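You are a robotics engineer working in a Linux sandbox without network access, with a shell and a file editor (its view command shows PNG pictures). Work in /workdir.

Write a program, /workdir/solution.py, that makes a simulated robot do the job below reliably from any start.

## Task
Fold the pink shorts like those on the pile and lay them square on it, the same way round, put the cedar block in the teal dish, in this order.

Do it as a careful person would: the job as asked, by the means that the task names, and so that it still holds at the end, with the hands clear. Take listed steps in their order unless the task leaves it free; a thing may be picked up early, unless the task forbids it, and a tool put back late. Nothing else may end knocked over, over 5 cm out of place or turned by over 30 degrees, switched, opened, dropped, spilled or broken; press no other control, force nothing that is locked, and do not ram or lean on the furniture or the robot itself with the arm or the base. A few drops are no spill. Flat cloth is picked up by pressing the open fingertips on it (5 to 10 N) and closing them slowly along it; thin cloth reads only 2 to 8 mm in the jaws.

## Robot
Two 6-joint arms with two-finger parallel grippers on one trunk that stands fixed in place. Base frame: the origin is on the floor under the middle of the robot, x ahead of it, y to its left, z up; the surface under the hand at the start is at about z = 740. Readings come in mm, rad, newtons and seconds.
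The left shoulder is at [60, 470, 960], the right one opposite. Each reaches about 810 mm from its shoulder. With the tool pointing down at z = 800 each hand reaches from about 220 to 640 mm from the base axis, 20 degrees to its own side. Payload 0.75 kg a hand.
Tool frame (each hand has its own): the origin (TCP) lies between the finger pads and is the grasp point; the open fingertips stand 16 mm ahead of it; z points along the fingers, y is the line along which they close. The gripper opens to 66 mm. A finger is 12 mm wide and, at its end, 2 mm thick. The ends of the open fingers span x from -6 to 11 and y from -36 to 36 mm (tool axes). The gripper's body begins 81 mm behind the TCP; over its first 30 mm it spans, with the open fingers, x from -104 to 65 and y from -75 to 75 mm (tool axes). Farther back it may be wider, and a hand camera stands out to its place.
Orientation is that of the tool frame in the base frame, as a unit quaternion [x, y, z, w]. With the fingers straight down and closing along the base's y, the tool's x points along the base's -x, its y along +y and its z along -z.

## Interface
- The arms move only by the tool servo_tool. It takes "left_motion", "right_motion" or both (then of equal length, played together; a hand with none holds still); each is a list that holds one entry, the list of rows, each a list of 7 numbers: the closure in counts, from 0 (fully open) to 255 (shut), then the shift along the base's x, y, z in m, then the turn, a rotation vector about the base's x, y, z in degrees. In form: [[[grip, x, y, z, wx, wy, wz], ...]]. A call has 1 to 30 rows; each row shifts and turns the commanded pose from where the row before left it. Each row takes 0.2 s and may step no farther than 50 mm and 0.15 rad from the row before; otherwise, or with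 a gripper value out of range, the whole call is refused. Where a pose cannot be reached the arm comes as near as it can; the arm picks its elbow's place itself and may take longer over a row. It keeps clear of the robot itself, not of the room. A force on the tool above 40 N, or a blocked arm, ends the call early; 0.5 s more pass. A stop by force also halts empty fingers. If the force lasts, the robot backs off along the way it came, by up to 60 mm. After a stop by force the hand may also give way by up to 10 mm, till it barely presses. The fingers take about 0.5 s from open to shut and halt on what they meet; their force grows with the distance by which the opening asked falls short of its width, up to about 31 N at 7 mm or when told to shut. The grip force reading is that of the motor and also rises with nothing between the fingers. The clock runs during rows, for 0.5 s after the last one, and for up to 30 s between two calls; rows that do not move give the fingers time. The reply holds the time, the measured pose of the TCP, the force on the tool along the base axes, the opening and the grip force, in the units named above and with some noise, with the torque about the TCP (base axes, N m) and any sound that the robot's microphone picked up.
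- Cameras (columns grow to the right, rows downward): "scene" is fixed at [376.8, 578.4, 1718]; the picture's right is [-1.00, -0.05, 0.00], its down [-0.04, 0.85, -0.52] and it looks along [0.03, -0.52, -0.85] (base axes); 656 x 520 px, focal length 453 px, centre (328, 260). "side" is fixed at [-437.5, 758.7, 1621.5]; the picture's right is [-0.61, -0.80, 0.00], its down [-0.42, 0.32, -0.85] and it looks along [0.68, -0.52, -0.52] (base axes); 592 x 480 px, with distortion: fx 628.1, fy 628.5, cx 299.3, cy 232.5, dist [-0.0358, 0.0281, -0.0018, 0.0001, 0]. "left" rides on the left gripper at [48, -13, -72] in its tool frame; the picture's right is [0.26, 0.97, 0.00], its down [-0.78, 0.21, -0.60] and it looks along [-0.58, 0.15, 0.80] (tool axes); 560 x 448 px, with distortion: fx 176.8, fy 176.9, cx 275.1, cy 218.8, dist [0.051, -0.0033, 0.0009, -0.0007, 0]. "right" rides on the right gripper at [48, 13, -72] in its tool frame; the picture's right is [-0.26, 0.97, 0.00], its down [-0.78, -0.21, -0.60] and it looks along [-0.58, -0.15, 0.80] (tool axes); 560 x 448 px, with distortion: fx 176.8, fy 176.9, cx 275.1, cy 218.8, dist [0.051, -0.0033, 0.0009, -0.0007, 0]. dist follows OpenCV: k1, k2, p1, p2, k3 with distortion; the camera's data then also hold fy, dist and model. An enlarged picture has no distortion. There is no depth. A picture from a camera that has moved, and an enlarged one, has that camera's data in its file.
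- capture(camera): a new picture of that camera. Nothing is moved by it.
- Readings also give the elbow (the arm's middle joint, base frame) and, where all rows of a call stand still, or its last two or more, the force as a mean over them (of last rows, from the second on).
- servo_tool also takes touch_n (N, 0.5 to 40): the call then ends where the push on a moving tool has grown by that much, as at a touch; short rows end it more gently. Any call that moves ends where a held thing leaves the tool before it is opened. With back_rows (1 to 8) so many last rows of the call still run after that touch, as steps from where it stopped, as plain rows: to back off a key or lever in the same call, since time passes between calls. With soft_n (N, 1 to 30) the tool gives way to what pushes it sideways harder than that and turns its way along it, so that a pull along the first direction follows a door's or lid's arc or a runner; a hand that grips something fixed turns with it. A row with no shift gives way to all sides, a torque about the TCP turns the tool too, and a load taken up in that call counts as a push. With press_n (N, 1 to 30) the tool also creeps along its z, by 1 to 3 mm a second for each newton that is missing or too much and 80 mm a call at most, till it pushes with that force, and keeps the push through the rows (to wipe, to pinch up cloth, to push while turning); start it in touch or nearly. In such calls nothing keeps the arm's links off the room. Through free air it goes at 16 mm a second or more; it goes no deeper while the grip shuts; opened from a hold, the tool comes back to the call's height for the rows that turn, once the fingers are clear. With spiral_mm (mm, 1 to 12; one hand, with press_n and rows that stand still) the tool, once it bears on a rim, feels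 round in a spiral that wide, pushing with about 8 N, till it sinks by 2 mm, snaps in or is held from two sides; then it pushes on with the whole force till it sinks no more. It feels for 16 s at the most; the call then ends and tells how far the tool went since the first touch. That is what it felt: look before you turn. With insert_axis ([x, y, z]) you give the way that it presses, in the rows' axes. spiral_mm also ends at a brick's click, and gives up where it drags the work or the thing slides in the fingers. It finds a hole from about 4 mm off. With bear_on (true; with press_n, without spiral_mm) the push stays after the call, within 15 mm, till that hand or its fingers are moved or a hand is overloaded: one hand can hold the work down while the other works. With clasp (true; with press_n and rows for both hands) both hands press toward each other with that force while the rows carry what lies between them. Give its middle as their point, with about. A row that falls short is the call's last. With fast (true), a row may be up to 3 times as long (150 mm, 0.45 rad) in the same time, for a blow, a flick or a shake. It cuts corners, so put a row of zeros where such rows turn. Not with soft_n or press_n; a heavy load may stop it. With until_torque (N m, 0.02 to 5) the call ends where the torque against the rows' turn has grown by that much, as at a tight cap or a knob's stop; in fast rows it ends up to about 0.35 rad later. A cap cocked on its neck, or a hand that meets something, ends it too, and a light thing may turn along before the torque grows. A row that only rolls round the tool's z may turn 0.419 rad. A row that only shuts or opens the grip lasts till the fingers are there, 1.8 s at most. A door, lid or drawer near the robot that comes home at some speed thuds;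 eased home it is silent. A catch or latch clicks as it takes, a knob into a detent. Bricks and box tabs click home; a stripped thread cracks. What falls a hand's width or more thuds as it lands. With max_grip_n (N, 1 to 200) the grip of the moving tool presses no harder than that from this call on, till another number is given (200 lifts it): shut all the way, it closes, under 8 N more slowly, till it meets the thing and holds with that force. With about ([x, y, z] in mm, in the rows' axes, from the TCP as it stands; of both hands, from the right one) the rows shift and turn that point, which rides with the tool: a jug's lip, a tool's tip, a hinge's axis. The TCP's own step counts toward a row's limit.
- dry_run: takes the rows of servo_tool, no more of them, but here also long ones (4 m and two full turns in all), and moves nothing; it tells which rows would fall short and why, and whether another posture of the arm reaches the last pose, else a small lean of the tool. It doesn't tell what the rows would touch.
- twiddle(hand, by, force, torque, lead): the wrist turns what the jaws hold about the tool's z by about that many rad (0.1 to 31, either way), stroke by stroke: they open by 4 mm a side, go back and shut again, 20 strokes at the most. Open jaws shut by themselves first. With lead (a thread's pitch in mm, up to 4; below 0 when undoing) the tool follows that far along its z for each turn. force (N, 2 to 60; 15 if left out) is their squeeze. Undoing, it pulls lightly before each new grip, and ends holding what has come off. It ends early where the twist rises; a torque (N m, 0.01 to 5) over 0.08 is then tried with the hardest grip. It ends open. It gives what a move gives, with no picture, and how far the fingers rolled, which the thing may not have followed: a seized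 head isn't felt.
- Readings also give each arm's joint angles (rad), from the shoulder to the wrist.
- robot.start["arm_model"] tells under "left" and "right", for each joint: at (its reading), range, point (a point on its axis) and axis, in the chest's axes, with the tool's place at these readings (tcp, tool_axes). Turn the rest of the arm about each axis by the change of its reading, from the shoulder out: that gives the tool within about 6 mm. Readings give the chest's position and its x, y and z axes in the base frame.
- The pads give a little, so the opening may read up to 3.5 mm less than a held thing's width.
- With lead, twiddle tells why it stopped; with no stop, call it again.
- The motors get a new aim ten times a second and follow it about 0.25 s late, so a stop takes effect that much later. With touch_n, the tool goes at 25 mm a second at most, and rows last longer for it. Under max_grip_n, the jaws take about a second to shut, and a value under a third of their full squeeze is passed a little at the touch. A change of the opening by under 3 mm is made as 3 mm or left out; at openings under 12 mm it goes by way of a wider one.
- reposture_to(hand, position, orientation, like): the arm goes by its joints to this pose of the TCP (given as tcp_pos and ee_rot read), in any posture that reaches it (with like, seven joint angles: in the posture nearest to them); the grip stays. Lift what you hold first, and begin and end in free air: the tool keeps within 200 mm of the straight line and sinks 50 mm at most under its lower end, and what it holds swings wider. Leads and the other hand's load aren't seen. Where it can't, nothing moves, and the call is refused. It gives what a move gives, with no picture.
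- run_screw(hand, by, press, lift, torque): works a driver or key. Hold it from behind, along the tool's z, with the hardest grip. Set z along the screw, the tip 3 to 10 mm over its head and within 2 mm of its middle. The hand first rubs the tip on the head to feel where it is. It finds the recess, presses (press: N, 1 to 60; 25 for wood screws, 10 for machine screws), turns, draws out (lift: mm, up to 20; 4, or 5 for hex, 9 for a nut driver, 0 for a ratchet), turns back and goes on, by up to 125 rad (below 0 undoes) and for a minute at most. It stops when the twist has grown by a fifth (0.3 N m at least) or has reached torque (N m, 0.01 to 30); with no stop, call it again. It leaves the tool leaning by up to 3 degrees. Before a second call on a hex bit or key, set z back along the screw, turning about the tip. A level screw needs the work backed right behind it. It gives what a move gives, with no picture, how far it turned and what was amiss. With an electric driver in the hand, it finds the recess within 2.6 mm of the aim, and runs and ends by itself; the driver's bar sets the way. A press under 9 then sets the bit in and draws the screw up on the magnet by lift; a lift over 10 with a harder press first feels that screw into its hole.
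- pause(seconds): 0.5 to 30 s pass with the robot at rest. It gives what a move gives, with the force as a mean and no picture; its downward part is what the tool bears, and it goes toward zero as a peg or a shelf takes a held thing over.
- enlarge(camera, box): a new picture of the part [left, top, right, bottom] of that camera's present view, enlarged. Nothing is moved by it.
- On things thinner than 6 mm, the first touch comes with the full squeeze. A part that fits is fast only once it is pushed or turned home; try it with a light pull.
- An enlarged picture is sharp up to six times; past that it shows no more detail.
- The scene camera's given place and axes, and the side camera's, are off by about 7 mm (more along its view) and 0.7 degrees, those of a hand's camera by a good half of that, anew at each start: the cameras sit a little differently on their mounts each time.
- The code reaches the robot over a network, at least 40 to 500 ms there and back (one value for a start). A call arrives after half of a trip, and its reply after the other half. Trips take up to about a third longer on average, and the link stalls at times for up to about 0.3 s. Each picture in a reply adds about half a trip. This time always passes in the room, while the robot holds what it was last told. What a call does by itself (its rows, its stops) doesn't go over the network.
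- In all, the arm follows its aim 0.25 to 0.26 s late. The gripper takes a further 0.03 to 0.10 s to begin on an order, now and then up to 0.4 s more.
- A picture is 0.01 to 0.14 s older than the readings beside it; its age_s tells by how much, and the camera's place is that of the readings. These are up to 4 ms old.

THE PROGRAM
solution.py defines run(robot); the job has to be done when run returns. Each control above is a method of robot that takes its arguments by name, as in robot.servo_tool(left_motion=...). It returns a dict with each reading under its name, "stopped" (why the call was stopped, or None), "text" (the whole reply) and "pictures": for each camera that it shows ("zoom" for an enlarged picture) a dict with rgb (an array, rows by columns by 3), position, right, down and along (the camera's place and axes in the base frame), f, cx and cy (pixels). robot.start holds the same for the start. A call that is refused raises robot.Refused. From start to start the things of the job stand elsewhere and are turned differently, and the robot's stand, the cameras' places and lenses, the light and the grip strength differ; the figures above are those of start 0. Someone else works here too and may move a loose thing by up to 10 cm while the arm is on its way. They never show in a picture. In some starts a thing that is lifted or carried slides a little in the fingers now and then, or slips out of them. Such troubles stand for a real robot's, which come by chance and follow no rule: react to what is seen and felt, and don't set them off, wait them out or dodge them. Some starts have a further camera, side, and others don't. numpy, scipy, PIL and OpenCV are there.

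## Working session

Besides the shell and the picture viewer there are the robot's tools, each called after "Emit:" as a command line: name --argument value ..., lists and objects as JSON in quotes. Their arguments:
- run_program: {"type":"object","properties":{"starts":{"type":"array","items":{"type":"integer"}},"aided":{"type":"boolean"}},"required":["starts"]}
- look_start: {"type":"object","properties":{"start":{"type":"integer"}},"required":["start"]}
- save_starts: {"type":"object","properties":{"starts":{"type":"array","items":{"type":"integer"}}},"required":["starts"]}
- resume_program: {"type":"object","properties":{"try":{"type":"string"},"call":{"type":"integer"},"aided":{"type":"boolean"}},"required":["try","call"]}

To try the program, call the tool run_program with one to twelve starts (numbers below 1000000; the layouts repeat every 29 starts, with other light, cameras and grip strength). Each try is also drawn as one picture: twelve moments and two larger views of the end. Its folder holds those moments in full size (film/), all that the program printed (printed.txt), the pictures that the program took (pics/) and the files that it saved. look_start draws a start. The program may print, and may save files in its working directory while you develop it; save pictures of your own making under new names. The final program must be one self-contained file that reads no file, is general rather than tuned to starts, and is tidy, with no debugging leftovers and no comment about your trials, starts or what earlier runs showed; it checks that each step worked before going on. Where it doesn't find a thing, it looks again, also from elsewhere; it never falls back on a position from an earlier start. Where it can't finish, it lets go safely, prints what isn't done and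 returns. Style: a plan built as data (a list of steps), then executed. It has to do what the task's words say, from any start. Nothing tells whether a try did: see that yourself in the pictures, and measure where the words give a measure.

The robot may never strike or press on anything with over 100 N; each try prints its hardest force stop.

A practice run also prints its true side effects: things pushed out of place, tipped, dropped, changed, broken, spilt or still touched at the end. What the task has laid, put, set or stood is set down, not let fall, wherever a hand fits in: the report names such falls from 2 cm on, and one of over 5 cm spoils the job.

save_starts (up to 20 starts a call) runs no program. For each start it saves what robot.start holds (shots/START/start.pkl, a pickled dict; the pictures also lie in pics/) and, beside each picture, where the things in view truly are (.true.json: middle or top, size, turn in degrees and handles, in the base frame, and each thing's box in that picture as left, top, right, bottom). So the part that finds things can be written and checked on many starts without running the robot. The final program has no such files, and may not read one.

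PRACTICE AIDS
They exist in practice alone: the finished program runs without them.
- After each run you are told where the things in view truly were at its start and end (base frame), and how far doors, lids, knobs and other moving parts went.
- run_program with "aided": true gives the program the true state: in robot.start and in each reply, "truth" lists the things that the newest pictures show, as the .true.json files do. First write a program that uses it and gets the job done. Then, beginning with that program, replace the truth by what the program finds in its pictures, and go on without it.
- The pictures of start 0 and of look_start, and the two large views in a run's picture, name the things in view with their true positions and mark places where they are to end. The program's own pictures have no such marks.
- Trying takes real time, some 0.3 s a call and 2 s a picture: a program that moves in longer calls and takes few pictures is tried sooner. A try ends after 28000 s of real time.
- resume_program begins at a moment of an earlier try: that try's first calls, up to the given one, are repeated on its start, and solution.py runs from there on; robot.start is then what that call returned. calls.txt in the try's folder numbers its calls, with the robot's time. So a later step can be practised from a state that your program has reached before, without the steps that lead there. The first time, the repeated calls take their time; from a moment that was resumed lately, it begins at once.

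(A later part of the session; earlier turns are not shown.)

Emit:
run_program --starts '[33,3,7,28,37,26,10,19,23,0,5,21]' --aided true

```text
start 33: the program ran to its end; ended at 173 s after 155 calls; force stops 0; side effects: none; picture: runs/019_start33/film.png
truly, at the start (base frame, mm): pink shorts middle [476.0, 90.0, 743.0], its own corners (two of the hem, then the upper outer ends) [[238.0, -227.0, 746.0], [238.0, 407.0, 746.0], [718.0, 289.0, 746.0], [717.0, -105.0, 750.0]], the middle of its top edge [718.0, 90.0, 743.0], 100% lying open; cedar block middle [651.0, -271.0, 751.0], turned -57.0 degrees; teal dish top [627.0, 440.0, 744.0], turned -99.0 degrees; folded blue shorts middle [407.0, -418.0, 764.0], turned -89.0 degrees; folded yellow shorts middle [414.0, -424.0, 748.0], turned -91.0 degrees; teal dish middle [627.0, 440.0, 751.0], turned -99.0 degrees
truly, at the end (base frame, mm): pink shorts middle [434.0, -310.0, 784.0], its own corners (two of the hem, then the upper outer ends) [[368.0, -514.0, 773.0], [405.0, -193.0, 741.0], [531.0, -104.0, 745.0], [537.0, -414.0, 785.0]], the middle of its top edge [569.0, -262.0, 797.0], 33% lying open; cedar block middle [630.0, 442.0, 755.0], turned -4.0 degrees; teal dish top [627.0, 440.0, 744.0], turned -99.0 degrees; teal dish middle [627.0, 440.0, 751.0], turned -99.0 degrees; folded blue shorts middle [414.0, -407.0, 764.0], turned -86.0 degrees; folded yellow shorts middle [421.0, -405.0, 748.0], turned -89.0 degrees

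start 3: the program ran to its end; ended at 205 s after 141 calls; force stops 0; side effects: none; picture: runs/019_start3/film.png
truly, at the start (base frame, mm): pink shorts middle [426.0, 90.0, 743.0], its own corners (two of the hem, then the upper outer ends) [[188.0, -227.0, 746.0], [188.0, 407.0, 746.0], [668.0, 289.0, 746.0], [667.0, -105.0, 750.0]], the middle of its top edge [668.0, 90.0, 743.0], 100% lying open; cedar block middle [638.0, -433.0, 751.0], turned -116.0 degrees; teal dish top [612.0, 424.0, 744.0], turned -82.0 degrees; folded blue shorts middle [359.0, -423.0, 764.0], turned -89.0 degrees; folded yellow shorts middle [365.0, -428.0, 748.0], turned -92.0 degrees; teal dish middle [612.0, 424.0, 751.0], turned -82.0 degrees
truly, at the end (base frame, mm): pink shorts middle [338.0, -396.0, 787.0], its own corners (two of the hem, then the upper outer ends) [[339.0, -561.0, 773.0], [381.0, -557.0, 783.0], [453.0, -458.0, 774.0], [485.0, -455.0, 786.0]], the middle of its top edge [497.0, -274.0, 778.0], 29% lying open; cedar block middle [614.0, 419.0, 755.0], turned 174.0 degrees; teal dish top [612.0, 424.0, 744.0], turned -82.0 degrees; teal dish middle [612.0, 424.0, 751.0], turned -82.0 degrees; folded blue shorts middle [367.0, -418.0, 764.0], turned -89.0 degrees; folded yellow shorts middle [375.0, -417.0, 748.0], turned -91.0 degrees

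start 7: the program ran to its end; ended at 191 s after 148 calls; force stops 0; side effects: none; picture: runs/019_start7/film.png
truly, at the start (base frame, mm): pink shorts middle [476.0, 40.0, 743.0], its own corners (two of the hem, then the upper outer ends) [[238.0, -277.0, 746.0], [238.0, 357.0, 746.0], [718.0, 239.0, 746.0], [717.0, -155.0, 750.0]], the middle of its top edge [718.0, 40.0, 743.0], 100% lying open; cedar block middle [646.0, -395.0, 751.0], turned -134.0 degrees; teal dish top [451.0, 439.0, 744.0], turned -82.0 degrees; teal dish middle [451.0, 439.0, 751.0], turned -82.0 degrees; folded blue shorts middle [367.0, -443.0, 764.0], turned -84.0 degrees; folded yellow shorts middle [373.0, -448.0, 748.0], turned -87.0 degrees
truly, at the end (base frame, mm): pink shorts middle [416.0, -424.0, 785.0], its own corners (two of the hem, then the upper outer ends) [[473.0, -599.0, 762.0], [460.0, -248.0, 752.0], [585.0, -416.0, 746.0], [542.0, -498.0, 779.0]], the middle of its top edge [524.0, -307.0, 809.0], 31% lying open; cedar block middle [462.0, 441.0, 755.0], turned 177.0 degrees; teal dish top [451.0, 439.0, 744.0], turned -82.0 degrees; teal dish middle [451.0, 439.0, 751.0], turned -82.0 degrees; folded blue shorts middle [378.0, -448.0, 764.0], turned -81.0 degrees; folded yellow shorts middle [386.0, -447.0, 748.0], turned -84.0 degrees

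start 28: the program ran to its end; ended at 166 s after 155 calls; force stops 0; side effects: none; picture: runs/019_start28/film.png
truly, at the start (base frame, mm): pink shorts middle [426.0, 40.0, 743.0], its own corners (two of the hem, then the upper outer ends) [[188.0, -277.0, 746.0], [188.0, 357.0, 746.0], [668.0, 239.0, 746.0], [667.0, -155.0, 750.0]], the middle of its top edge [668.0, 40.0, 743.0], 100% lying open; cedar block middle [655.0, -400.0, 751.0], turned 0.0 degrees; teal dish top [550.0, 409.0, 744.0], turned -112.0 degrees; folded blue shorts middle [406.0, -473.0, 764.0], turned -90.0 degrees; teal dish middle [550.0, 409.0, 751.0], turned -112.0 degrees
truly, at the end (base frame, mm): pink shorts middle [386.0, -456.0, 785.0], its own corners (two of the hem, then the upper outer ends) [[414.0, -627.0, 773.0], [414.0, -644.0, 774.0], [519.0, -493.0, 773.0], [550.0, -504.0, 783.0]], the middle of its top edge [546.0, -312.0, 784.0], 30% lying open; cedar block middle [549.0, 411.0, 755.0], turned -8.0 degrees; teal dish top [550.0, 409.0, 744.0], turned -112.0 degrees; teal dish middle [550.0, 409.0, 751.0], turned -112.0 degrees; folded blue shorts middle [408.0, -476.0, 764.0], turned -89.0 degrees; folded yellow shorts middle [415.0, -477.0, 748.0], turned -92.0 degrees

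start 37: the program ran to its end; ended at 201 s after 155 calls; force stops 0; side effects: fs shorts is still touched; picture: runs/019_start37/film.png
truly, at the start (base frame, mm): pink shorts middle [426.0, -10.0, 743.0], its own corners (two of the hem, then the upper outer ends) [[188.0, -327.0, 746.0], [188.0, 307.0, 746.0], [668.0, 189.0, 746.0], [667.0, -205.0, 750.0]], the middle of its top edge [668.0, -10.0, 743.0], 100% lying open; cedar block middle [614.0, -477.0, 751.0], turned 45.0 degrees; teal dish top [555.0, 341.0, 744.0], turned -103.0 degrees; teal dish middle [555.0, 341.0, 751.0], turned -103.0 degrees
truly, at the end (base frame, mm): pink shorts middle [310.0, -472.0, 785.0], its own corners (two of the hem, then the upper outer ends) [[273.0, -646.0, 773.0], [345.0, -635.0, 786.0], [420.0, -538.0, 773.0], [471.0, -550.0, 778.0]], the middle of its top edge [495.0, -370.0, 781.0], 31% lying open; cedar block middle [551.0, 336.0, 755.0], turned -16.0 degrees; teal dish top [555.0, 341.0, 744.0], turned -103.0 degrees; teal dish middle [555.0, 341.0, 751.0], turned -103.0 degrees; folded blue shorts middle [335.0, -496.0, 764.0], turned -96.0 degrees; folded yellow shorts middle [344.0, -496.0, 748.0], turned -99.0 degrees

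start 26: the program ran to its end; ended at 188 s after 156 calls; force stops 1, the hardest at 40 N; side effects: none; picture: runs/019_start26/film.png
truly, at the start (base frame, mm): pink shorts middle [476.0, -10.0, 743.0], its own corners (two of the hem, then the upper outer ends) [[238.0, -327.0, 746.0], [238.0, 307.0, 746.0], [718.0, 189.0, 746.0], [717.0, -205.0, 750.0]], the middle of its top edge [718.0, -10.0, 743.0], 100% lying open; cedar block middle [635.0, -452.0, 751.0], turned -126.0 degrees; teal dish top [624.0, 378.0, 744.0], turned -103.0 degrees; folded blue shorts middle [413.0, -486.0, 764.0], turned -89.0 degrees
truly, at the end (base frame, mm): pink shorts middle [422.0, -478.0, 784.0], its own corners (two of the hem, then the upper outer ends) [[453.0, -645.0, 771.0], [485.0, -623.0, 777.0], [516.0, -547.0, 774.0], [565.0, -547.0, 748.0]], the middle of its top edge [576.0, -363.0, 748.0], 30% lying open; cedar block middle [629.0, 372.0, 755.0], turned 171.0 degrees; teal dish top [623.0, 379.0, 744.0], turned -103.0 degrees; teal dish middle [623.0, 379.0, 751.0], turned -103.0 degrees; folded blue shorts middle [412.0, -484.0, 764.0], turned -87.0 degrees; folded yellow shorts middle [418.0, -483.0, 748.0], turned -90.0 degrees

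start 10: the program ran to its end; ended at 190 s after 156 calls; force stops 0; side effects: fs pile was pushed out of place; picture: runs/019_start10/film.png
truly, at the start (base frame, mm): pink shorts middle [476.0, -60.0, 743.0], its own corners (two of the hem, then the upper outer ends) [[238.0, -377.0, 746.0], [238.0, 257.0, 746.0], [718.0, 139.0, 746.0], [717.0, -255.0, 750.0]], the middle of its top edge [718.0, -60.0, 743.0], 100% lying open; cedar block middle [615.0, -551.0, 751.0], turned 141.0 degrees; teal dish top [531.0, 336.0, 744.0], turned -76.0 degrees; folded blue shorts middle [410.0, -549.0, 764.0], turned -85.0 degrees; folded yellow shorts middle [417.0, -554.0, 748.0], turned -88.0 degrees; teal dish middle [531.0, 336.0, 751.0], turned -76.0 degrees
truly, at the end (base frame, mm): pink shorts middle [395.0, -548.0, 784.0], its own corners (two of the hem, then the upper outer ends) [[432.0, -710.0, 771.0], [456.0, -682.0, 773.0], [497.0, -621.0, 772.0], [563.0, -578.0, 753.0]], the middle of its top edge [534.0, -440.0, 762.0], 29% lying open; cedar block middle [531.0, 328.0, 755.0], turned 161.0 degrees; teal dish top [531.0, 336.0, 744.0], turned -76.0 degrees; teal dish middle [531.0, 336.0, 751.0], turned -76.0 degrees; folded yellow shorts middle [414.0, -487.0, 748.0], turned -84.0 degrees; folded blue shorts middle [399.0, -548.0, 763.0], turned -82.0 degrees

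start 19: the program ran to its end; ended at 93 s after 80 calls; force stops 0; side effects: fs pile was pushed out of place; fs shorts is still touched; picture: runs/019_start19/film.png
truly, at the start (base frame, mm): pink shorts middle [476.0, -60.0, 743.0], its own corners (two of the hem, then the upper outer ends) [[238.0, -377.0, 746.0], [238.0, 257.0, 746.0], [718.0, 139.0, 746.0], [717.0, -255.0, 750.0]], the middle of its top edge [718.0, -60.0, 743.0], 100% lying open; cedar block middle [721.0, -427.0, 751.0], turned -169.0 degrees; teal dish top [585.0, 321.0, 744.0], turned -84.0 degrees; folded blue shorts middle [391.0, -545.0, 764.0], turned -83.0 degrees; folded yellow shorts middle [398.0, -550.0, 748.0], turned -86.0 degrees; teal dish middle [585.0, 321.0, 751.0], turned -84.0 degrees
truly, at the end (base frame, mm): pink shorts middle [476.0, 89.0, 748.0], its own corners (two of the hem, then the upper outer ends) [[259.0, -78.0, 742.0], [308.0, 119.0, 742.0], [721.0, 62.0, 743.0], [685.0, 63.0, 758.0]], the middle of its top edge [668.0, 246.0, 743.0], 46% lying open; cedar block middle [721.0, -427.0, 751.0], turned -169.0 degrees; teal dish top [585.0, 321.0, 744.0], turned -84.0 degrees; teal dish middle [585.0, 321.0, 751.0], turned -84.0 degrees; folded blue shorts middle [392.0, -251.0, 764.0], turned -82.0 degrees; folded yellow shorts middle [399.0, -256.0, 748.0], turned -84.0 degrees
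Not done: empty

start 23: the program ran to its end; ended at 262 s after 156 calls; force stops 0; side effects: none; picture: runs/019_start23/film.png
truly, at the start (base frame, mm): pink shorts middle [426.0, -60.0, 743.0], its own corners (two of the hem, then the upper outer ends) [[188.0, -377.0, 746.0], [188.0, 257.0, 746.0], [668.0, 139.0, 746.0], [667.0, -255.0, 750.0]], the middle of its top edge [668.0, -60.0, 743.0], 100% lying open; cedar block middle [629.0, -427.0, 751.0], turned 170.0 degrees; teal dish top [586.0, 275.0, 744.0], turned -64.0 degrees; folded blue shorts middle [380.0, -547.0, 764.0], turned -93.0 degrees; folded yellow shorts middle [386.0, -553.0, 748.0], turned -96.0 degrees
truly, at the end (base frame, mm): pink shorts middle [390.0, -504.0, 791.0], its own corners (two of the hem, then the upper outer ends) [[355.0, -645.0, 773.0], [420.0, -503.0, 773.0], [518.0, -491.0, 773.0], [542.0, -555.0, 761.0]], the middle of its top edge [499.0, -386.0, 771.0], 29% lying open; cedar block middle [591.0, 275.0, 755.0], turned 159.0 degrees; teal dish top [585.0, 284.0, 744.0], turned -65.0 degrees; teal dish middle [585.0, 284.0, 751.0], turned -65.0 degrees; folded blue shorts middle [386.0, -541.0, 764.0], turned -92.0 degrees; folded yellow shorts middle [393.0, -541.0, 748.0], turned -95.0 degrees

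start 0: the program ran to its end; ended at 157 s after 141 calls; force stops 0; side effects: none; picture: runs/019_start0/film.png
truly, at the start (base frame, mm): pink shorts middle [426.0, 90.0, 743.0], its own corners (two of the hem, then the upper outer ends) [[188.0, -227.0, 746.0], [188.0, 407.0, 746.0], [668.0, 289.0, 746.0], [667.0, -105.0, 750.0]], the middle of its top edge [668.0, 90.0, 743.0], 100% lying open; cedar block middle [622.0, -364.0, 751.0], turned 84.0 degrees; teal dish top [558.0, 427.0, 744.0], turned -95.0 degrees; folded blue shorts middle [311.0, -415.0, 764.0], turned -91.0 degrees; folded yellow shorts middle [317.0, -420.0, 748.0], turned -94.0 degrees; teal dish middle [558.0, 427.0, 751.0], turned -95.0 degrees
truly, at the end (base frame, mm): pink shorts middle [323.0, -386.0, 787.0], its own corners (two of the hem, then the upper outer ends) [[348.0, -561.0, 774.0], [390.0, -553.0, 785.0], [412.0, -444.0, 773.0], [464.0, -436.0, 781.0]], the middle of its top edge [462.0, -260.0, 774.0], 30% lying open; cedar block middle [562.0, 424.0, 755.0], turned -5.0 degrees; teal dish top [558.0, 427.0, 744.0], turned -95.0 degrees; teal dish middle [558.0, 427.0, 751.0], turned -95.0 degrees; folded blue shorts middle [329.0, -412.0, 764.0], turned -92.0 degrees; folded yellow shorts middle [339.0, -410.0, 748.0], turned -95.0 degrees

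start 5: the program ran to its end; ended at 232 s after 157 calls; force stops 1, the hardest at 40 N; side effects: none; picture: runs/019_start5/film.png
truly, at the start (base frame, mm): pink shorts middle [426.0, 90.0, 743.0], its own corners (two of the hem, then the upper outer ends) [[188.0, -227.0, 746.0], [188.0, 407.0, 746.0], [668.0, 289.0, 746.0], [667.0, -105.0, 750.0]], the middle of its top edge [668.0, 90.0, 743.0], 100% lying open; cedar block middle [659.0, -393.0, 751.0], turned -101.0 degrees; teal dish top [521.0, 498.0, 744.0], turned -113.0 degrees; folded blue shorts middle [310.0, -417.0, 764.0], turned -89.0 degrees; folded yellow shorts middle [317.0, -423.0, 748.0], turned -92.0 degrees; teal dish middle [521.0, 498.0, 751.0], turned -113.0 degrees
truly, at the end (base frame, mm): pink shorts middle [321.0, -412.0, 788.0], its own corners (two of the hem, then the upper outer ends) [[377.0, -560.0, 773.0], [391.0, -564.0, 785.0], [440.0, -460.0, 773.0], [481.0, -458.0, 782.0]], the middle of its top edge [453.0, -274.0, 778.0], 28% lying open; cedar block middle [519.0, 500.0, 755.0], turned -178.0 degrees; teal dish top [521.0, 498.0, 744.0], turned -113.0 degrees; teal dish middle [521.0, 498.0, 751.0], turned -113.0 degrees; folded blue shorts middle [338.0, -419.0, 764.0], turned -86.0 degrees; folded yellow shorts middle [347.0, -417.0, 748.0], turned -89.0 degrees

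start 21: the program ran to its end; ended at 208 s after 165 calls; force stops 0; side effects: none; picture: runs/019_start21/film.png
truly, at the start (base frame, mm): pink shorts middle [426.0, 40.0, 743.0], its own corners (two of the hem, then the upper outer ends) [[188.0, -277.0, 746.0], [188.0, 357.0, 746.0], [668.0, 239.0, 746.0], [667.0, -155.0, 750.0]], the middle of its top edge [668.0, 40.0, 743.0], 100% lying open; cedar block middle [719.0, -252.0, 751.0], turned -98.0 degrees; teal dish top [638.0, 364.0, 744.0], turned -117.0 degrees; folded blue shorts middle [342.0, -457.0, 764.0], turned -80.0 degrees; folded yellow shorts middle [349.0, -462.0, 748.0], turned -83.0 degrees; teal dish middle [638.0, 364.0, 751.0], turned -117.0 degrees
truly, at the end (base frame, mm): pink shorts middle [375.0, -403.0, 788.0], its own corners (two of the hem, then the upper outer ends) [[437.0, -600.0, 775.0], [396.0, -332.0, 773.0], [464.0, -335.0, 773.0], [521.0, -471.0, 757.0]], the middle of its top edge [505.0, -288.0, 797.0], 33% lying open; cedar block middle [642.0, 363.0, 755.0], turned 170.0 degrees; teal dish top [638.0, 366.0, 744.0], turned -117.0 degrees; teal dish middle [638.0, 366.0, 751.0], turned -117.0 degrees; folded blue shorts middle [360.0, -456.0, 764.0], turned -81.0 degrees; folded yellow shorts middle [369.0, -448.0, 748.0], turned -83.0 degrees
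```

```bash
cd /workdir; cat dev/p3.py
```

```text
# ---------------------------------------------------------------- the job

class Failed(Exception):
    """A step that cannot be made good."""


CLOTH = TABLE + 2
NEAR_PINCH, FAR_PINCH = 62 - LENGTH, -48.0      # where the middle line is taken, in the shorts' frame
CROSS_LINE = -PILE_SIZE[0]                      # where the halved shorts are folded across
HOME = {LEFT: np.array([340.0, 420.0, 1020.0]), RIGHT: np.array([340.0, -420.0, 1020.0])}
LONGEST_PUSH, RELAY = 190.0, (410.0, 0.0)
T = dict(left=2, shift=0, steer=0, keep=0.5, rows1=1, force1=28, lay=((0, 0, 45, 20), (0.3, 0.3, 45, 20), (0.6, 0.6, 35, 15), (0.85, 0.85, 28, 0), (1, 1, 24, 0)), rho=170, edge=0, yaw=90, yaw2=90, roll2=0, tilt=0, open=66, rows=1, force=28, depth=10, mid=180, inward=110, roll=45, seed=0, bias=-3, taut=2, lay_step=44, outer=240, phi=0, reach=0, last=36, pitch=45, taut2=0)


def inward(tip, yaw):
    """The upright attitude, leaning away from the robot's trunk as far as it takes to clear it."""
    return attitude(yaw, -np.clip((300 - tip[0]) / 3.5, 0, 18))


class Job:
    def __init__(self, robot):
        self.arms = Arms(robot)
        self.eyes = Eyes(robot, self.arms)
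        self.shorts = self.pile = self.pile_home = self.under = self.dish = None

    def survey(self):
        self.arms.move({LEFT: (np.array([330.0, 210.0, 1060.0]), attitude(), OPEN),
                        RIGHT: (np.array([330.0, -210.0, 1060.0]), attitude(), OPEN)})
        self.shorts = self.eyes.calibrate(SHORTS)
        if self.shorts is None:
            return False
        self.dish = self.eyes.find(DISH, self.eyes.look([LEFT]))
        return self.dish is not None

    def slide(self, frames, u, aparts):
        """Bear on both halves of the flat shorts, u along them, and lead the hands from frame to frame."""
        arms = self.arms
        way = [{hand: (frame.at(u, side * apart, CLOTH), inward(frame.at(u, apart), frame.yaw))
                for hand, side in ((LEFT, 1), (RIGHT, -1))} for frame, apart in zip(frames, aparts)]
        arms.move({hand: (tip + 110 * UP, tool, OPEN) for hand, (tip, tool) in way[0].items()})
        arms.press(way[0], depth=9)
        extra = {hand: arms.aim(hand)[0] - way[0][hand][0] for hand in HANDS}
        slid = arms.move(*({hand: (tip + extra[hand], tool) for hand, (tip, tool) in point.items()} for point in way[1:]), step=14)
        arms.move(arms.shifted(HANDS, [10, 0, 50]))
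        return slid

    def join_legs(self):
        """Slide the shorts to where both hands reach their middle line, then slide the legs together."""
        shorts = Frame(*self.shorts[:3])
        now = Frame(*shorts.at(NEAR_PINCH, 0)[:2], shorts.yaw)
        goal = Frame(0.75 * now.x + 49, 44, 6)
        self.middle = Frame(*(goal.at(-NEAR_PINCH, 0)[:2]), goal.yaw)
        self.slide([now, goal], T["mid"], (180, 184))
        note("snap", "slid")
        return self.slide([goal, goal], 26, (155, T["inward"]))

    def middle_spots(self, near, far):
        line = Frame(near[0], near[1], heading(far - near))
        far_tool = within_reach(LEFT, far, attitude(line.yaw), line.v, UP, ratio=1.7, limits=(46, 18))
        return {RIGHT: (near, inward(near, line.yaw)), LEFT: (far, far_tool)}

    def leg_edges(self, pictures, line):
        return np.array([side * pink_extent(pictures, line, np.arange(-15, 80, 5), side * np.arange(120, 370, 3), TABLE + 6)
                         for side in (1, -1)])

    def halve(self):
        """Take the middle line at both ends, lift till the halves hang together, and lay them down sideways."""
        arms = self.arms
        spots = self.middle_spots(self.middle.at(NEAR_PINCH, 0, CLOTH), self.middle.at(FAR_PINCH, 0, CLOTH))
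        arms.move({LEFT: (spots[LEFT][0] + [-70, 60, 150], spots[LEFT][1]),
                   RIGHT: (spots[RIGHT][0] + [15, -25, 130], spots[RIGHT][1])})
        pose = self.eyes.sight(JOINED, HANDS)
        if pose is None:
            raise Failed("the shorts are not to be seen with their legs together")
        seam = JOINED.place(pose, [(u, 0, 2) for u in np.arange(FAR_PINCH, -150, -3)])
        far = seam[np.argmax(np.linalg.norm((seam - SHOULDER[LEFT])[:, :2], axis=1) < 702)]
        near = JOINED.place(pose, (NEAR_PINCH, 0, 2))
        line = Frame(near[0], near[1], heading(far - near))
        slit = find_slit(self.eyes.pictures[1], line) or 0.0
        near = line.at(max(0, 228 - near[0]), slit, CLOTH)
        note("gap", 0, near, far)
        edges = self.leg_edges(self.eyes.pictures, line)
        spots = self.middle_spots(near + T["bias"] * line.v, far - 3 * line.v)
        arms.press(spots)
        note("snap", "pressed")
        arms.shut(HANDS, T["rows1"], T["force1"])
        span = np.linalg.norm(arms.tip(LEFT) - arms.tip(RIGHT)) + T["taut"]

        def carry(near, far, left_roll=0.0, right_roll=0.0):
            near, far = np.array(near, float), np.array(far, float)
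            far = near + span * (far - near) / np.linalg.norm(far - near)
            now = Frame(0, 0, heading(far - near))
            return {hand: (tip, within_reach(hand, tip, turn(-roll, now.u) * turn(now.yaw - line.yaw) * spots[hand][1], now.u, now.v))
                    for hand, tip, roll in ((LEFT, far, left_roll), (RIGHT, near, right_roll))}

        arms.move(carry(at_height(near + [5, 0, 0], 850), at_height(far, 805)), step=25)
        note("n:", f"retreat {edges - self.leg_edges(self.eyes.look(HANDS), line)};")
        note("snap", "test")
        if arms.width(RIGHT) < 2.6 or arms.width(LEFT) < 1.0:
            raise Failed("legs")
        start = np.array([(255, -200, 1003), (565, -85, 940)], float)
        end = np.array([(255, 178, TABLE + 14), (620, min(205, self.dish[1] - 110), TABLE + 14)], float)
        roll = T["roll"]
        arms.move(carry(at_height(near + [20, 0, 0], 920), at_height(far, 880)),
                  carry(at_height(near + [25, 0, 0], 1045), at_height(far, 975), roll / 2),
                  carry(*(start + [0, 0, 35]), roll, 20), step=35)
        note("snap", "hang")
        if min(arms.width(hand) for hand in HANDS) < 1.0:
            raise Failed("dropped")
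        arms.move(*(carry(*(start + np.array([across, across, down]) * (end - start)), left * roll / 45, right) for across, down, left, right in T["lay"]), step=T["lay_step"])
        arms.grip(HANDS, 36)
        arms.move(self.lifted(HANDS, [0, 12, 12]), self.lifted(HANDS, [0, 0, 110]))
        return True

    def lifted(self, hands, shift):
        return {hand: (tip, within_reach(hand, tip, tool, np.array([1.0, 0, 0]), np.array([0, 1.0, 0]), ratio=1.0))
                for hand, (tip, tool) in self.arms.shifted(hands, shift).items()}

    def see_halved(self):
        self.arms.move({LEFT: (np.array([370.0, 230.0, 1060.0]), attitude(), OPEN),
                        RIGHT: (np.array([350.0, -400.0, 1080.0]), attitude(), OPEN)})
        self.shorts = self.eyes.sight(HALVED, [LEFT])
        return self.shorts is not None

    def see_pile(self, near):
        """Look down on the pile; once the shorts lie on it, they show where it is."""
        self.arms.move({RIGHT: (np.array([near.x - 10, near.y, 1080.0]), attitude(), OPEN)})
        pose = self.eyes.sight(PILE if self.under is None else PACKET, [RIGHT], least=0.3)
        if pose is None:
            raise Failed("the pile is not to be seen")
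        self.pile = Frame(*pose[:3])
        if self.under is not None:
            self.pile = Frame(*self.pile.at(self.under.x, self.under.y)[:2], self.pile.yaw + self.under.yaw)

    def shove(self, goal):
        """One push toward goal with the shut fingers, on the place of the pile's side that also turns it as needed."""
        arms, pile = self.arms, self.pile
        way = np.array([goal.x - pile.x, goal.y - pile.y, goal.yaw - pile.yaw])
        way /= np.ceil(abs(way[1]) / LONGEST_PUSH)
        end = Frame(*(way + [pile.x, pile.y, pile.yaw]))
        ahead, across = Frame(0, 0, pile.yaw + way[2] / 2).local(way)
        side = -np.sign(across)
        v = side * (PILE_SIZE[1] / 2 + 6)
        u = np.clip((T["rho"] ** 2 * np.radians(way[2]) + v * ahead) / across, max(-100, 240 - pile.at(0, v)[0]), 100)
        note("n:", f"shove {np.round([pile.x, pile.y, pile.yaw], 1)} way {way.round(1)} u {u:.0f};")

        def point(frame, clear, height):
            tip = frame.at(u, v + side * clear, height)
            tool = turn(-28 * side, frame.u) * inward(tip, frame.yaw)
            return {RIGHT: (tip, within_reach(RIGHT, tip, tool, frame.v, frame.u), 0.0)}

        height = level = TABLE + 9
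        if not arms.move(point(pile, 30, height + 150), point(pile, 30, height + 15), point(pile, 28, height + 2), point(pile, 8, height + 2), step=40):
            return False
        height += 2 + 0.8 * (level - arms.tip(RIGHT)[2])
        pushed = arms.move(point(pile, 0, height), point(end, -3 - 5 * side, height), step=20)
        there = end if pushed else Frame(*(arms.tip(RIGHT) - end.at(u, v) + end.at(0, 0))[:2], end.yaw)
        arms.move(point(there, 20, height + 10), point(there, 35, height + 150))
        self.pile = there
        return pushed

    def move_pile(self, goal, tolerance):
        for _ in range(4):
            if abs(self.pile.local([goal.x, goal.y])[1]) < tolerance:
                return True
            self.shove(goal)
            self.see_pile(self.pile)
        return False

    def fetch_pile(self):
        """Slide the pile to where both hands reach over it."""
        self.see_pile(Frame(360, -460, 0))
        self.pile_home = self.pile
        goal = Frame(392, 0, 7)
        clear = goal.local(HALVED.place(self.shorts, HALVED.points))[:, 1].min() - 18 - PILE_SIZE[1] / 2
        goal = Frame(goal.x, min(-250, clear / goal.v[1]), goal.yaw)
        note("goal", [goal.x, goal.y])
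        return self.move_pile(goal, 20)

    def cross_fold(self):
        """Take the halved shorts at the cross line, lift till both ends hang, and lay them on the pile."""
        arms, shorts, pile = self.arms, Frame(*self.shorts[:3]), self.pile

        def tools(frame, tips, pitch=0.0, yaw=T["yaw2"], roll=T["roll2"]):
            tilt = turn(-pitch, frame.v)
            return {hand: (tip, within_reach(hand, tip, tilt * tool, frame.v, tilt.apply(frame.u))) for hand, tool, tip in
                    zip(HANDS, (attitude(frame.yaw - 90, 36), turn(roll, frame.u) * attitude(frame.yaw + yaw)), tips)}

        arms.move(tools(pile, [pile.at(0, 190, 930), pile.at(0, -60, 930)], roll=0))
        pose = self.eyes.sight(PILE, HANDS, near=(pile.x, pile.y, 40))
        if pose is None:
            raise Failed("the pile is not to be seen")
        self.pile = pile = Frame(*pose)
        over_pile = dict(arms.offset)
        arms.move(tools(shorts, [shorts.at(CROSS_LINE, 30, 900), shorts.at(CROSS_LINE, -230, 900)], 0, T["yaw"], 0))
        self.shorts = self.eyes.sight(HALVED, HANDS)
        if self.shorts is None:
            raise Failed("the halved shorts are not to be seen")
        shorts = Frame(*self.shorts[:3])
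        edge_top, edge_mid = shorts.local(HALVED.place(self.shorts, [(0, 0, 0), (CROSS_LINE, -17, 0)]))[:, 1]
        line = Frame(*shorts.at(CROSS_LINE + T["shift"] + 140 * np.radians(T["phi"]), 0)[:2], shorts.yaw - T["phi"])
        inner, outer = edge_mid - 42, -T["outer"]
        arms.press(tools(line, line.at(np.zeros(2), np.array([inner, outer]), CLOTH)), T["depth"])
        note("snap", "pressed2")
        arms.shut(HANDS, T["rows"], T["force"])
        if min(arms.width(hand) for hand in HANDS) < 1.0:
            raise Failed("empty")
        taken = np.array([line.local(arms.tip(hand))[1] for hand in HANDS]) + np.array([0.5, -0.5]) * T["taut2"]
        left_edge = (PILE_SIZE[1] - max(edge_top, edge_mid)) / 2 + T['left']

        def over(ahead, height, pitch, aside=0.0):
            frame = Frame(*pile.at(ahead - PILE_SIZE[0] / 2, 0)[:2], pile.yaw - T["phi"] * T["keep"])
            return tools(frame, frame.at(np.zeros(2), left_edge + taken - aside, PILE_TOP + height), pitch)

        arms.move(tools(line, line.at(np.zeros(2), taken, 800), 0, T["yaw"], T["tilt"]), step=25)
        note("snap", "test2")
        arms.move(tools(line, line.at(np.zeros(2), taken, 1050), 25), step=35)
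        arms.offset.update(over_pile)
        reach, pitch = T["reach"], T["pitch"]
        steer = T["steer"]
        arms.move(over(235 + reach, 290, pitch), step=35)
        note("snap", "hang2")
        arms.move(over(235 + reach, 255, pitch), over(205 + reach, 185, pitch, steer), over(125 + reach / 2, 105, pitch * 0.7, steer),
                  over(T["last"] + 12, 25, 10), over(T["last"], 16, 0), step=30)
        note("snap", "laid2")
        arms.grip(HANDS, 40)
        arms.move({LEFT: arms.shifted([LEFT], [0, 55, 75])[LEFT], RIGHT: arms.shifted([RIGHT], [0, -2.0 * T["roll2"], 100])[RIGHT]})
        arms.move({LEFT: (np.array([300.0, 420.0, 1000.0]), attitude(), OPEN),
                   RIGHT: (np.array([pile.x - 60, pile.y + 10, 1100.0]), attitude(8, -8), OPEN)})
        note("snap", "end")
        pose = self.eyes.sight(PACKET, [RIGHT], near=(pile.x, pile.y, 80), least=0.2)
        if pose is None:
            raise Failed("the folded shorts are not to be seen")
        self.under = Frame(*Frame(*pose[:3]).local([pile.x, pile.y]), pile.yaw - pose[2])
        return True

    def return_pile(self):
        return self.move_pile(self.pile_home, 22)

    def look_for(self, shape, hand, near=None):
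        """Find a small thing with this hand's camera, from above where it was last seen or else from the hand's side."""
        side = np.sign(SHOULDER[hand][1])
        views = [(470, 400 * side, 1020), (430, 150 * side, 1050), (480, 560 * side, 980)]
        for view in ([] if near is None else [(min(near[0] - 60, 520), near[1], 960)]) + views:
            tip = np.array(view, float)
            self.arms.move({hand: (tip, within_reach(hand, tip, attitude(), np.array([0, 1.0, 0]), np.array([1.0, 0, 0]), ratio=1.0))})
            pose = self.eyes.find(shape, self.eyes.look([hand]))
            if pose is not None:
                return pose
        raise Failed(f"the {shape.colour} thing is not to be seen")

    @staticmethod
    def block_grasp(hand, block, least_lean=0.0):
        """The yaw and lean with which this hand can close across the block's width, or None."""
        yaws, leans = np.meshgrid(np.add.outer([0, 180], [0, -8, 8, -15, 15]).ravel(), np.arange(least_lean, max(least_lean, 30) + 1, 3.0))
        options = sorted((lean + 1.5 * abs((yaw + 90) % 180 - 90), (block[2] + yaw + 180) % 360 - 180, lean)
                         for yaw, lean in zip(yaws.ravel(), leans.ravel()))
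        return next(((yaw, lean) for _, yaw, lean in options if abs(yaw - heading(block[:2] - SHOULDER[hand][:2])) < 110 and
                     all(room(hand, at_height(block, z), attitude(yaw, lean).as_matrix()) > 6 for z in (TABLE, TABLE + 70))), None)

    @staticmethod
    def pointing(hand, spot):
        """The yaw and least lean with which this hand reaches out to a spot on the table."""
        yaw = heading(spot[:2] - SHOULDER[hand][:2])
        return yaw, next((lean for lean in range(0, 46, 3) if room(hand, at_height(spot, TABLE + 30), attitude(yaw, lean).as_matrix()) > 8), 45)

    def hover(self, hand, shape, pose, tool):
        """Bring the hand over a small thing and look again; returns where it is now, or None if it has been moved."""
        tip = at_height(pose, TABLE + 110) + 60 * tool.apply(-UP) * [1, 1, 0]
        self.arms.move({hand: (tip, tool)})
        pictures = self.eyes.look([hand])
        seen = self.eyes.find(shape, pictures, near=(*pose[:2], 160))
        if seen is None or np.linalg.norm(seen[:2] - pose[:2]) > 25:
            return None
        self.eyes.correct_hands(pictures)
        return seen

    def draw_block(self, hand, block):
        """Bear on the block and slide it toward the hand's shoulder."""
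        arms = self.arms
        yaw, lean = self.pointing(hand, block)
        arms.grip([hand], OPEN)
        block = self.hover(hand, BLOCK, block, attitude(yaw, lean))
        if block is not None:
            arms.press({hand: (at_height(block, BLOCK.top), attitude(yaw, lean), 8.0)}, depth=7)
            way = np.linalg.norm(block[:2] - SHOULDER[hand][:2]) - 560
            arms.move(arms.shifted([hand], turn(yaw).apply([-np.clip(way, 25, 110), 0, 0])), step=15)
            arms.move(arms.shifted([hand], 90 * UP))

    def take_block(self, hand, block, least_lean):
        """Grip the block; returns the lean of the hand if it holds it, else None."""
        arms = self.arms
        grasp = self.block_grasp(hand, block, least_lean)
        if grasp is None:
            return self.draw_block(hand, block)
        arms.grip([hand], OPEN)
        block = self.hover(hand, BLOCK, block, attitude(*grasp))
        grasp = None if block is None else self.block_grasp(hand, block, least_lean)
        if grasp is None:
            return None
        tool = attitude(*grasp)
        spot = {hand: (at_height(block, TABLE + 5) + 8 * tool.apply(UP) * [1, 1, 0], tool)}
        above = {hand: (spot[hand][0] + 35 * UP, tool)}
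        arms.move({hand: (spot[hand][0] + 80 * UP, tool)}, above)
        lower = arms.settle(above)[hand][0] - (35 + 0.5 * (arms.tip(hand)[2] - above[hand][0][2])) * UP
        if arms.move({hand: (lower, tool)}, step=12) and arms.tip(hand)[2] < TABLE + 16:
            arms.grip([hand], 0.0, max_grip_n=25)
            if 28 < arms.width(hand) < 60:
                return grasp[1]
        arms.grip([hand], OPEN)
        arms.move(arms.shifted([hand], 90 * UP))
        return None

    def set_block(self, hand, spot, tool):
        arms = self.arms
        above = {hand: (spot + 40 * UP + 8 * tool.apply(UP) * [1, 1, 0], tool)}
        if arms.move(above) and arms.width(hand) > 28:
            arms.move({hand: (arms.settle(above)[hand][0] - 39 * UP, tool)}, step=12)
        arms.grip([hand], 54)
        arms.move(arms.shifted([hand], 60 * UP - 40 * tool.apply(UP)))

    def deliver_block(self):
        """The right hand brings the block to the middle of the table, the left one takes it on to the dish."""
        arms, block = self.arms, None
        for _ in range(10):
            hand = RIGHT if block is None or block[1] < -130 else LEFT
            arms.move({other: (HOME[other], attitude(), OPEN) for other in HANDS if other != hand})
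            block = self.look_for(BLOCK, hand, block)
            if np.abs(Frame(*self.dish).local(block)).max() < 38:
                return True
            if hand != (RIGHT if block[1] < -130 else LEFT):
                continue
            lean = self.take_block(hand, block, 15.0 if hand == RIGHT else self.pointing(LEFT, self.dish)[1])
            if lean is None:
                continue
            carried = arms.move(arms.shifted([hand], 50 * UP))
            if hand == RIGHT:
                corner = self.pile.at(PILE_SIZE[0] / 2 + 55, PILE_SIZE[1] / 2 + 55, TABLE + 55)
                if carried and block[1] < corner[1]:
                    tool = within_reach(hand, corner, attitude(self.pointing(hand, corner)[0], lean), turn(25).apply([0, 1, 0]), UP)
                    carried = arms.move({hand: (corner, tool)})
                spot, tool = at_height(RELAY, TABLE), attitude(-10, lean)
            else:
                tool = attitude(self.pointing(hand, self.dish)[0], lean)
                dish = self.hover(hand, DISH, self.dish, tool) if carried else self.dish
                self.dish = self.look_for(DISH, hand, self.dish) if dish is None else dish
                yaw, least = self.pointing(hand, self.dish)
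                spot, tool = at_height(self.dish, TABLE + 4), attitude(yaw, max(lean, least))
            if carried and arms.width(hand) > 28:
                self.set_block(hand, spot, tool)
                block = spot
            else:
                arms.move(arms.shifted([hand], 60 * UP))
                block = arms.tip(hand)
        return False


def run(robot):
    job = Job(robot)
    note("job", job)
    try:
        for step in (job.survey, job.join_legs, job.halve, job.see_halved, job.fetch_pile, job.cross_fold, job.return_pile, job.deliver_block):
            note("step", step.__name__)
            if not step():
                raise Failed(step.__name__)
        note("snap", "final")
    except Failed as trouble:
        print("Not done:", trouble)
        note("snap", "failed")
```

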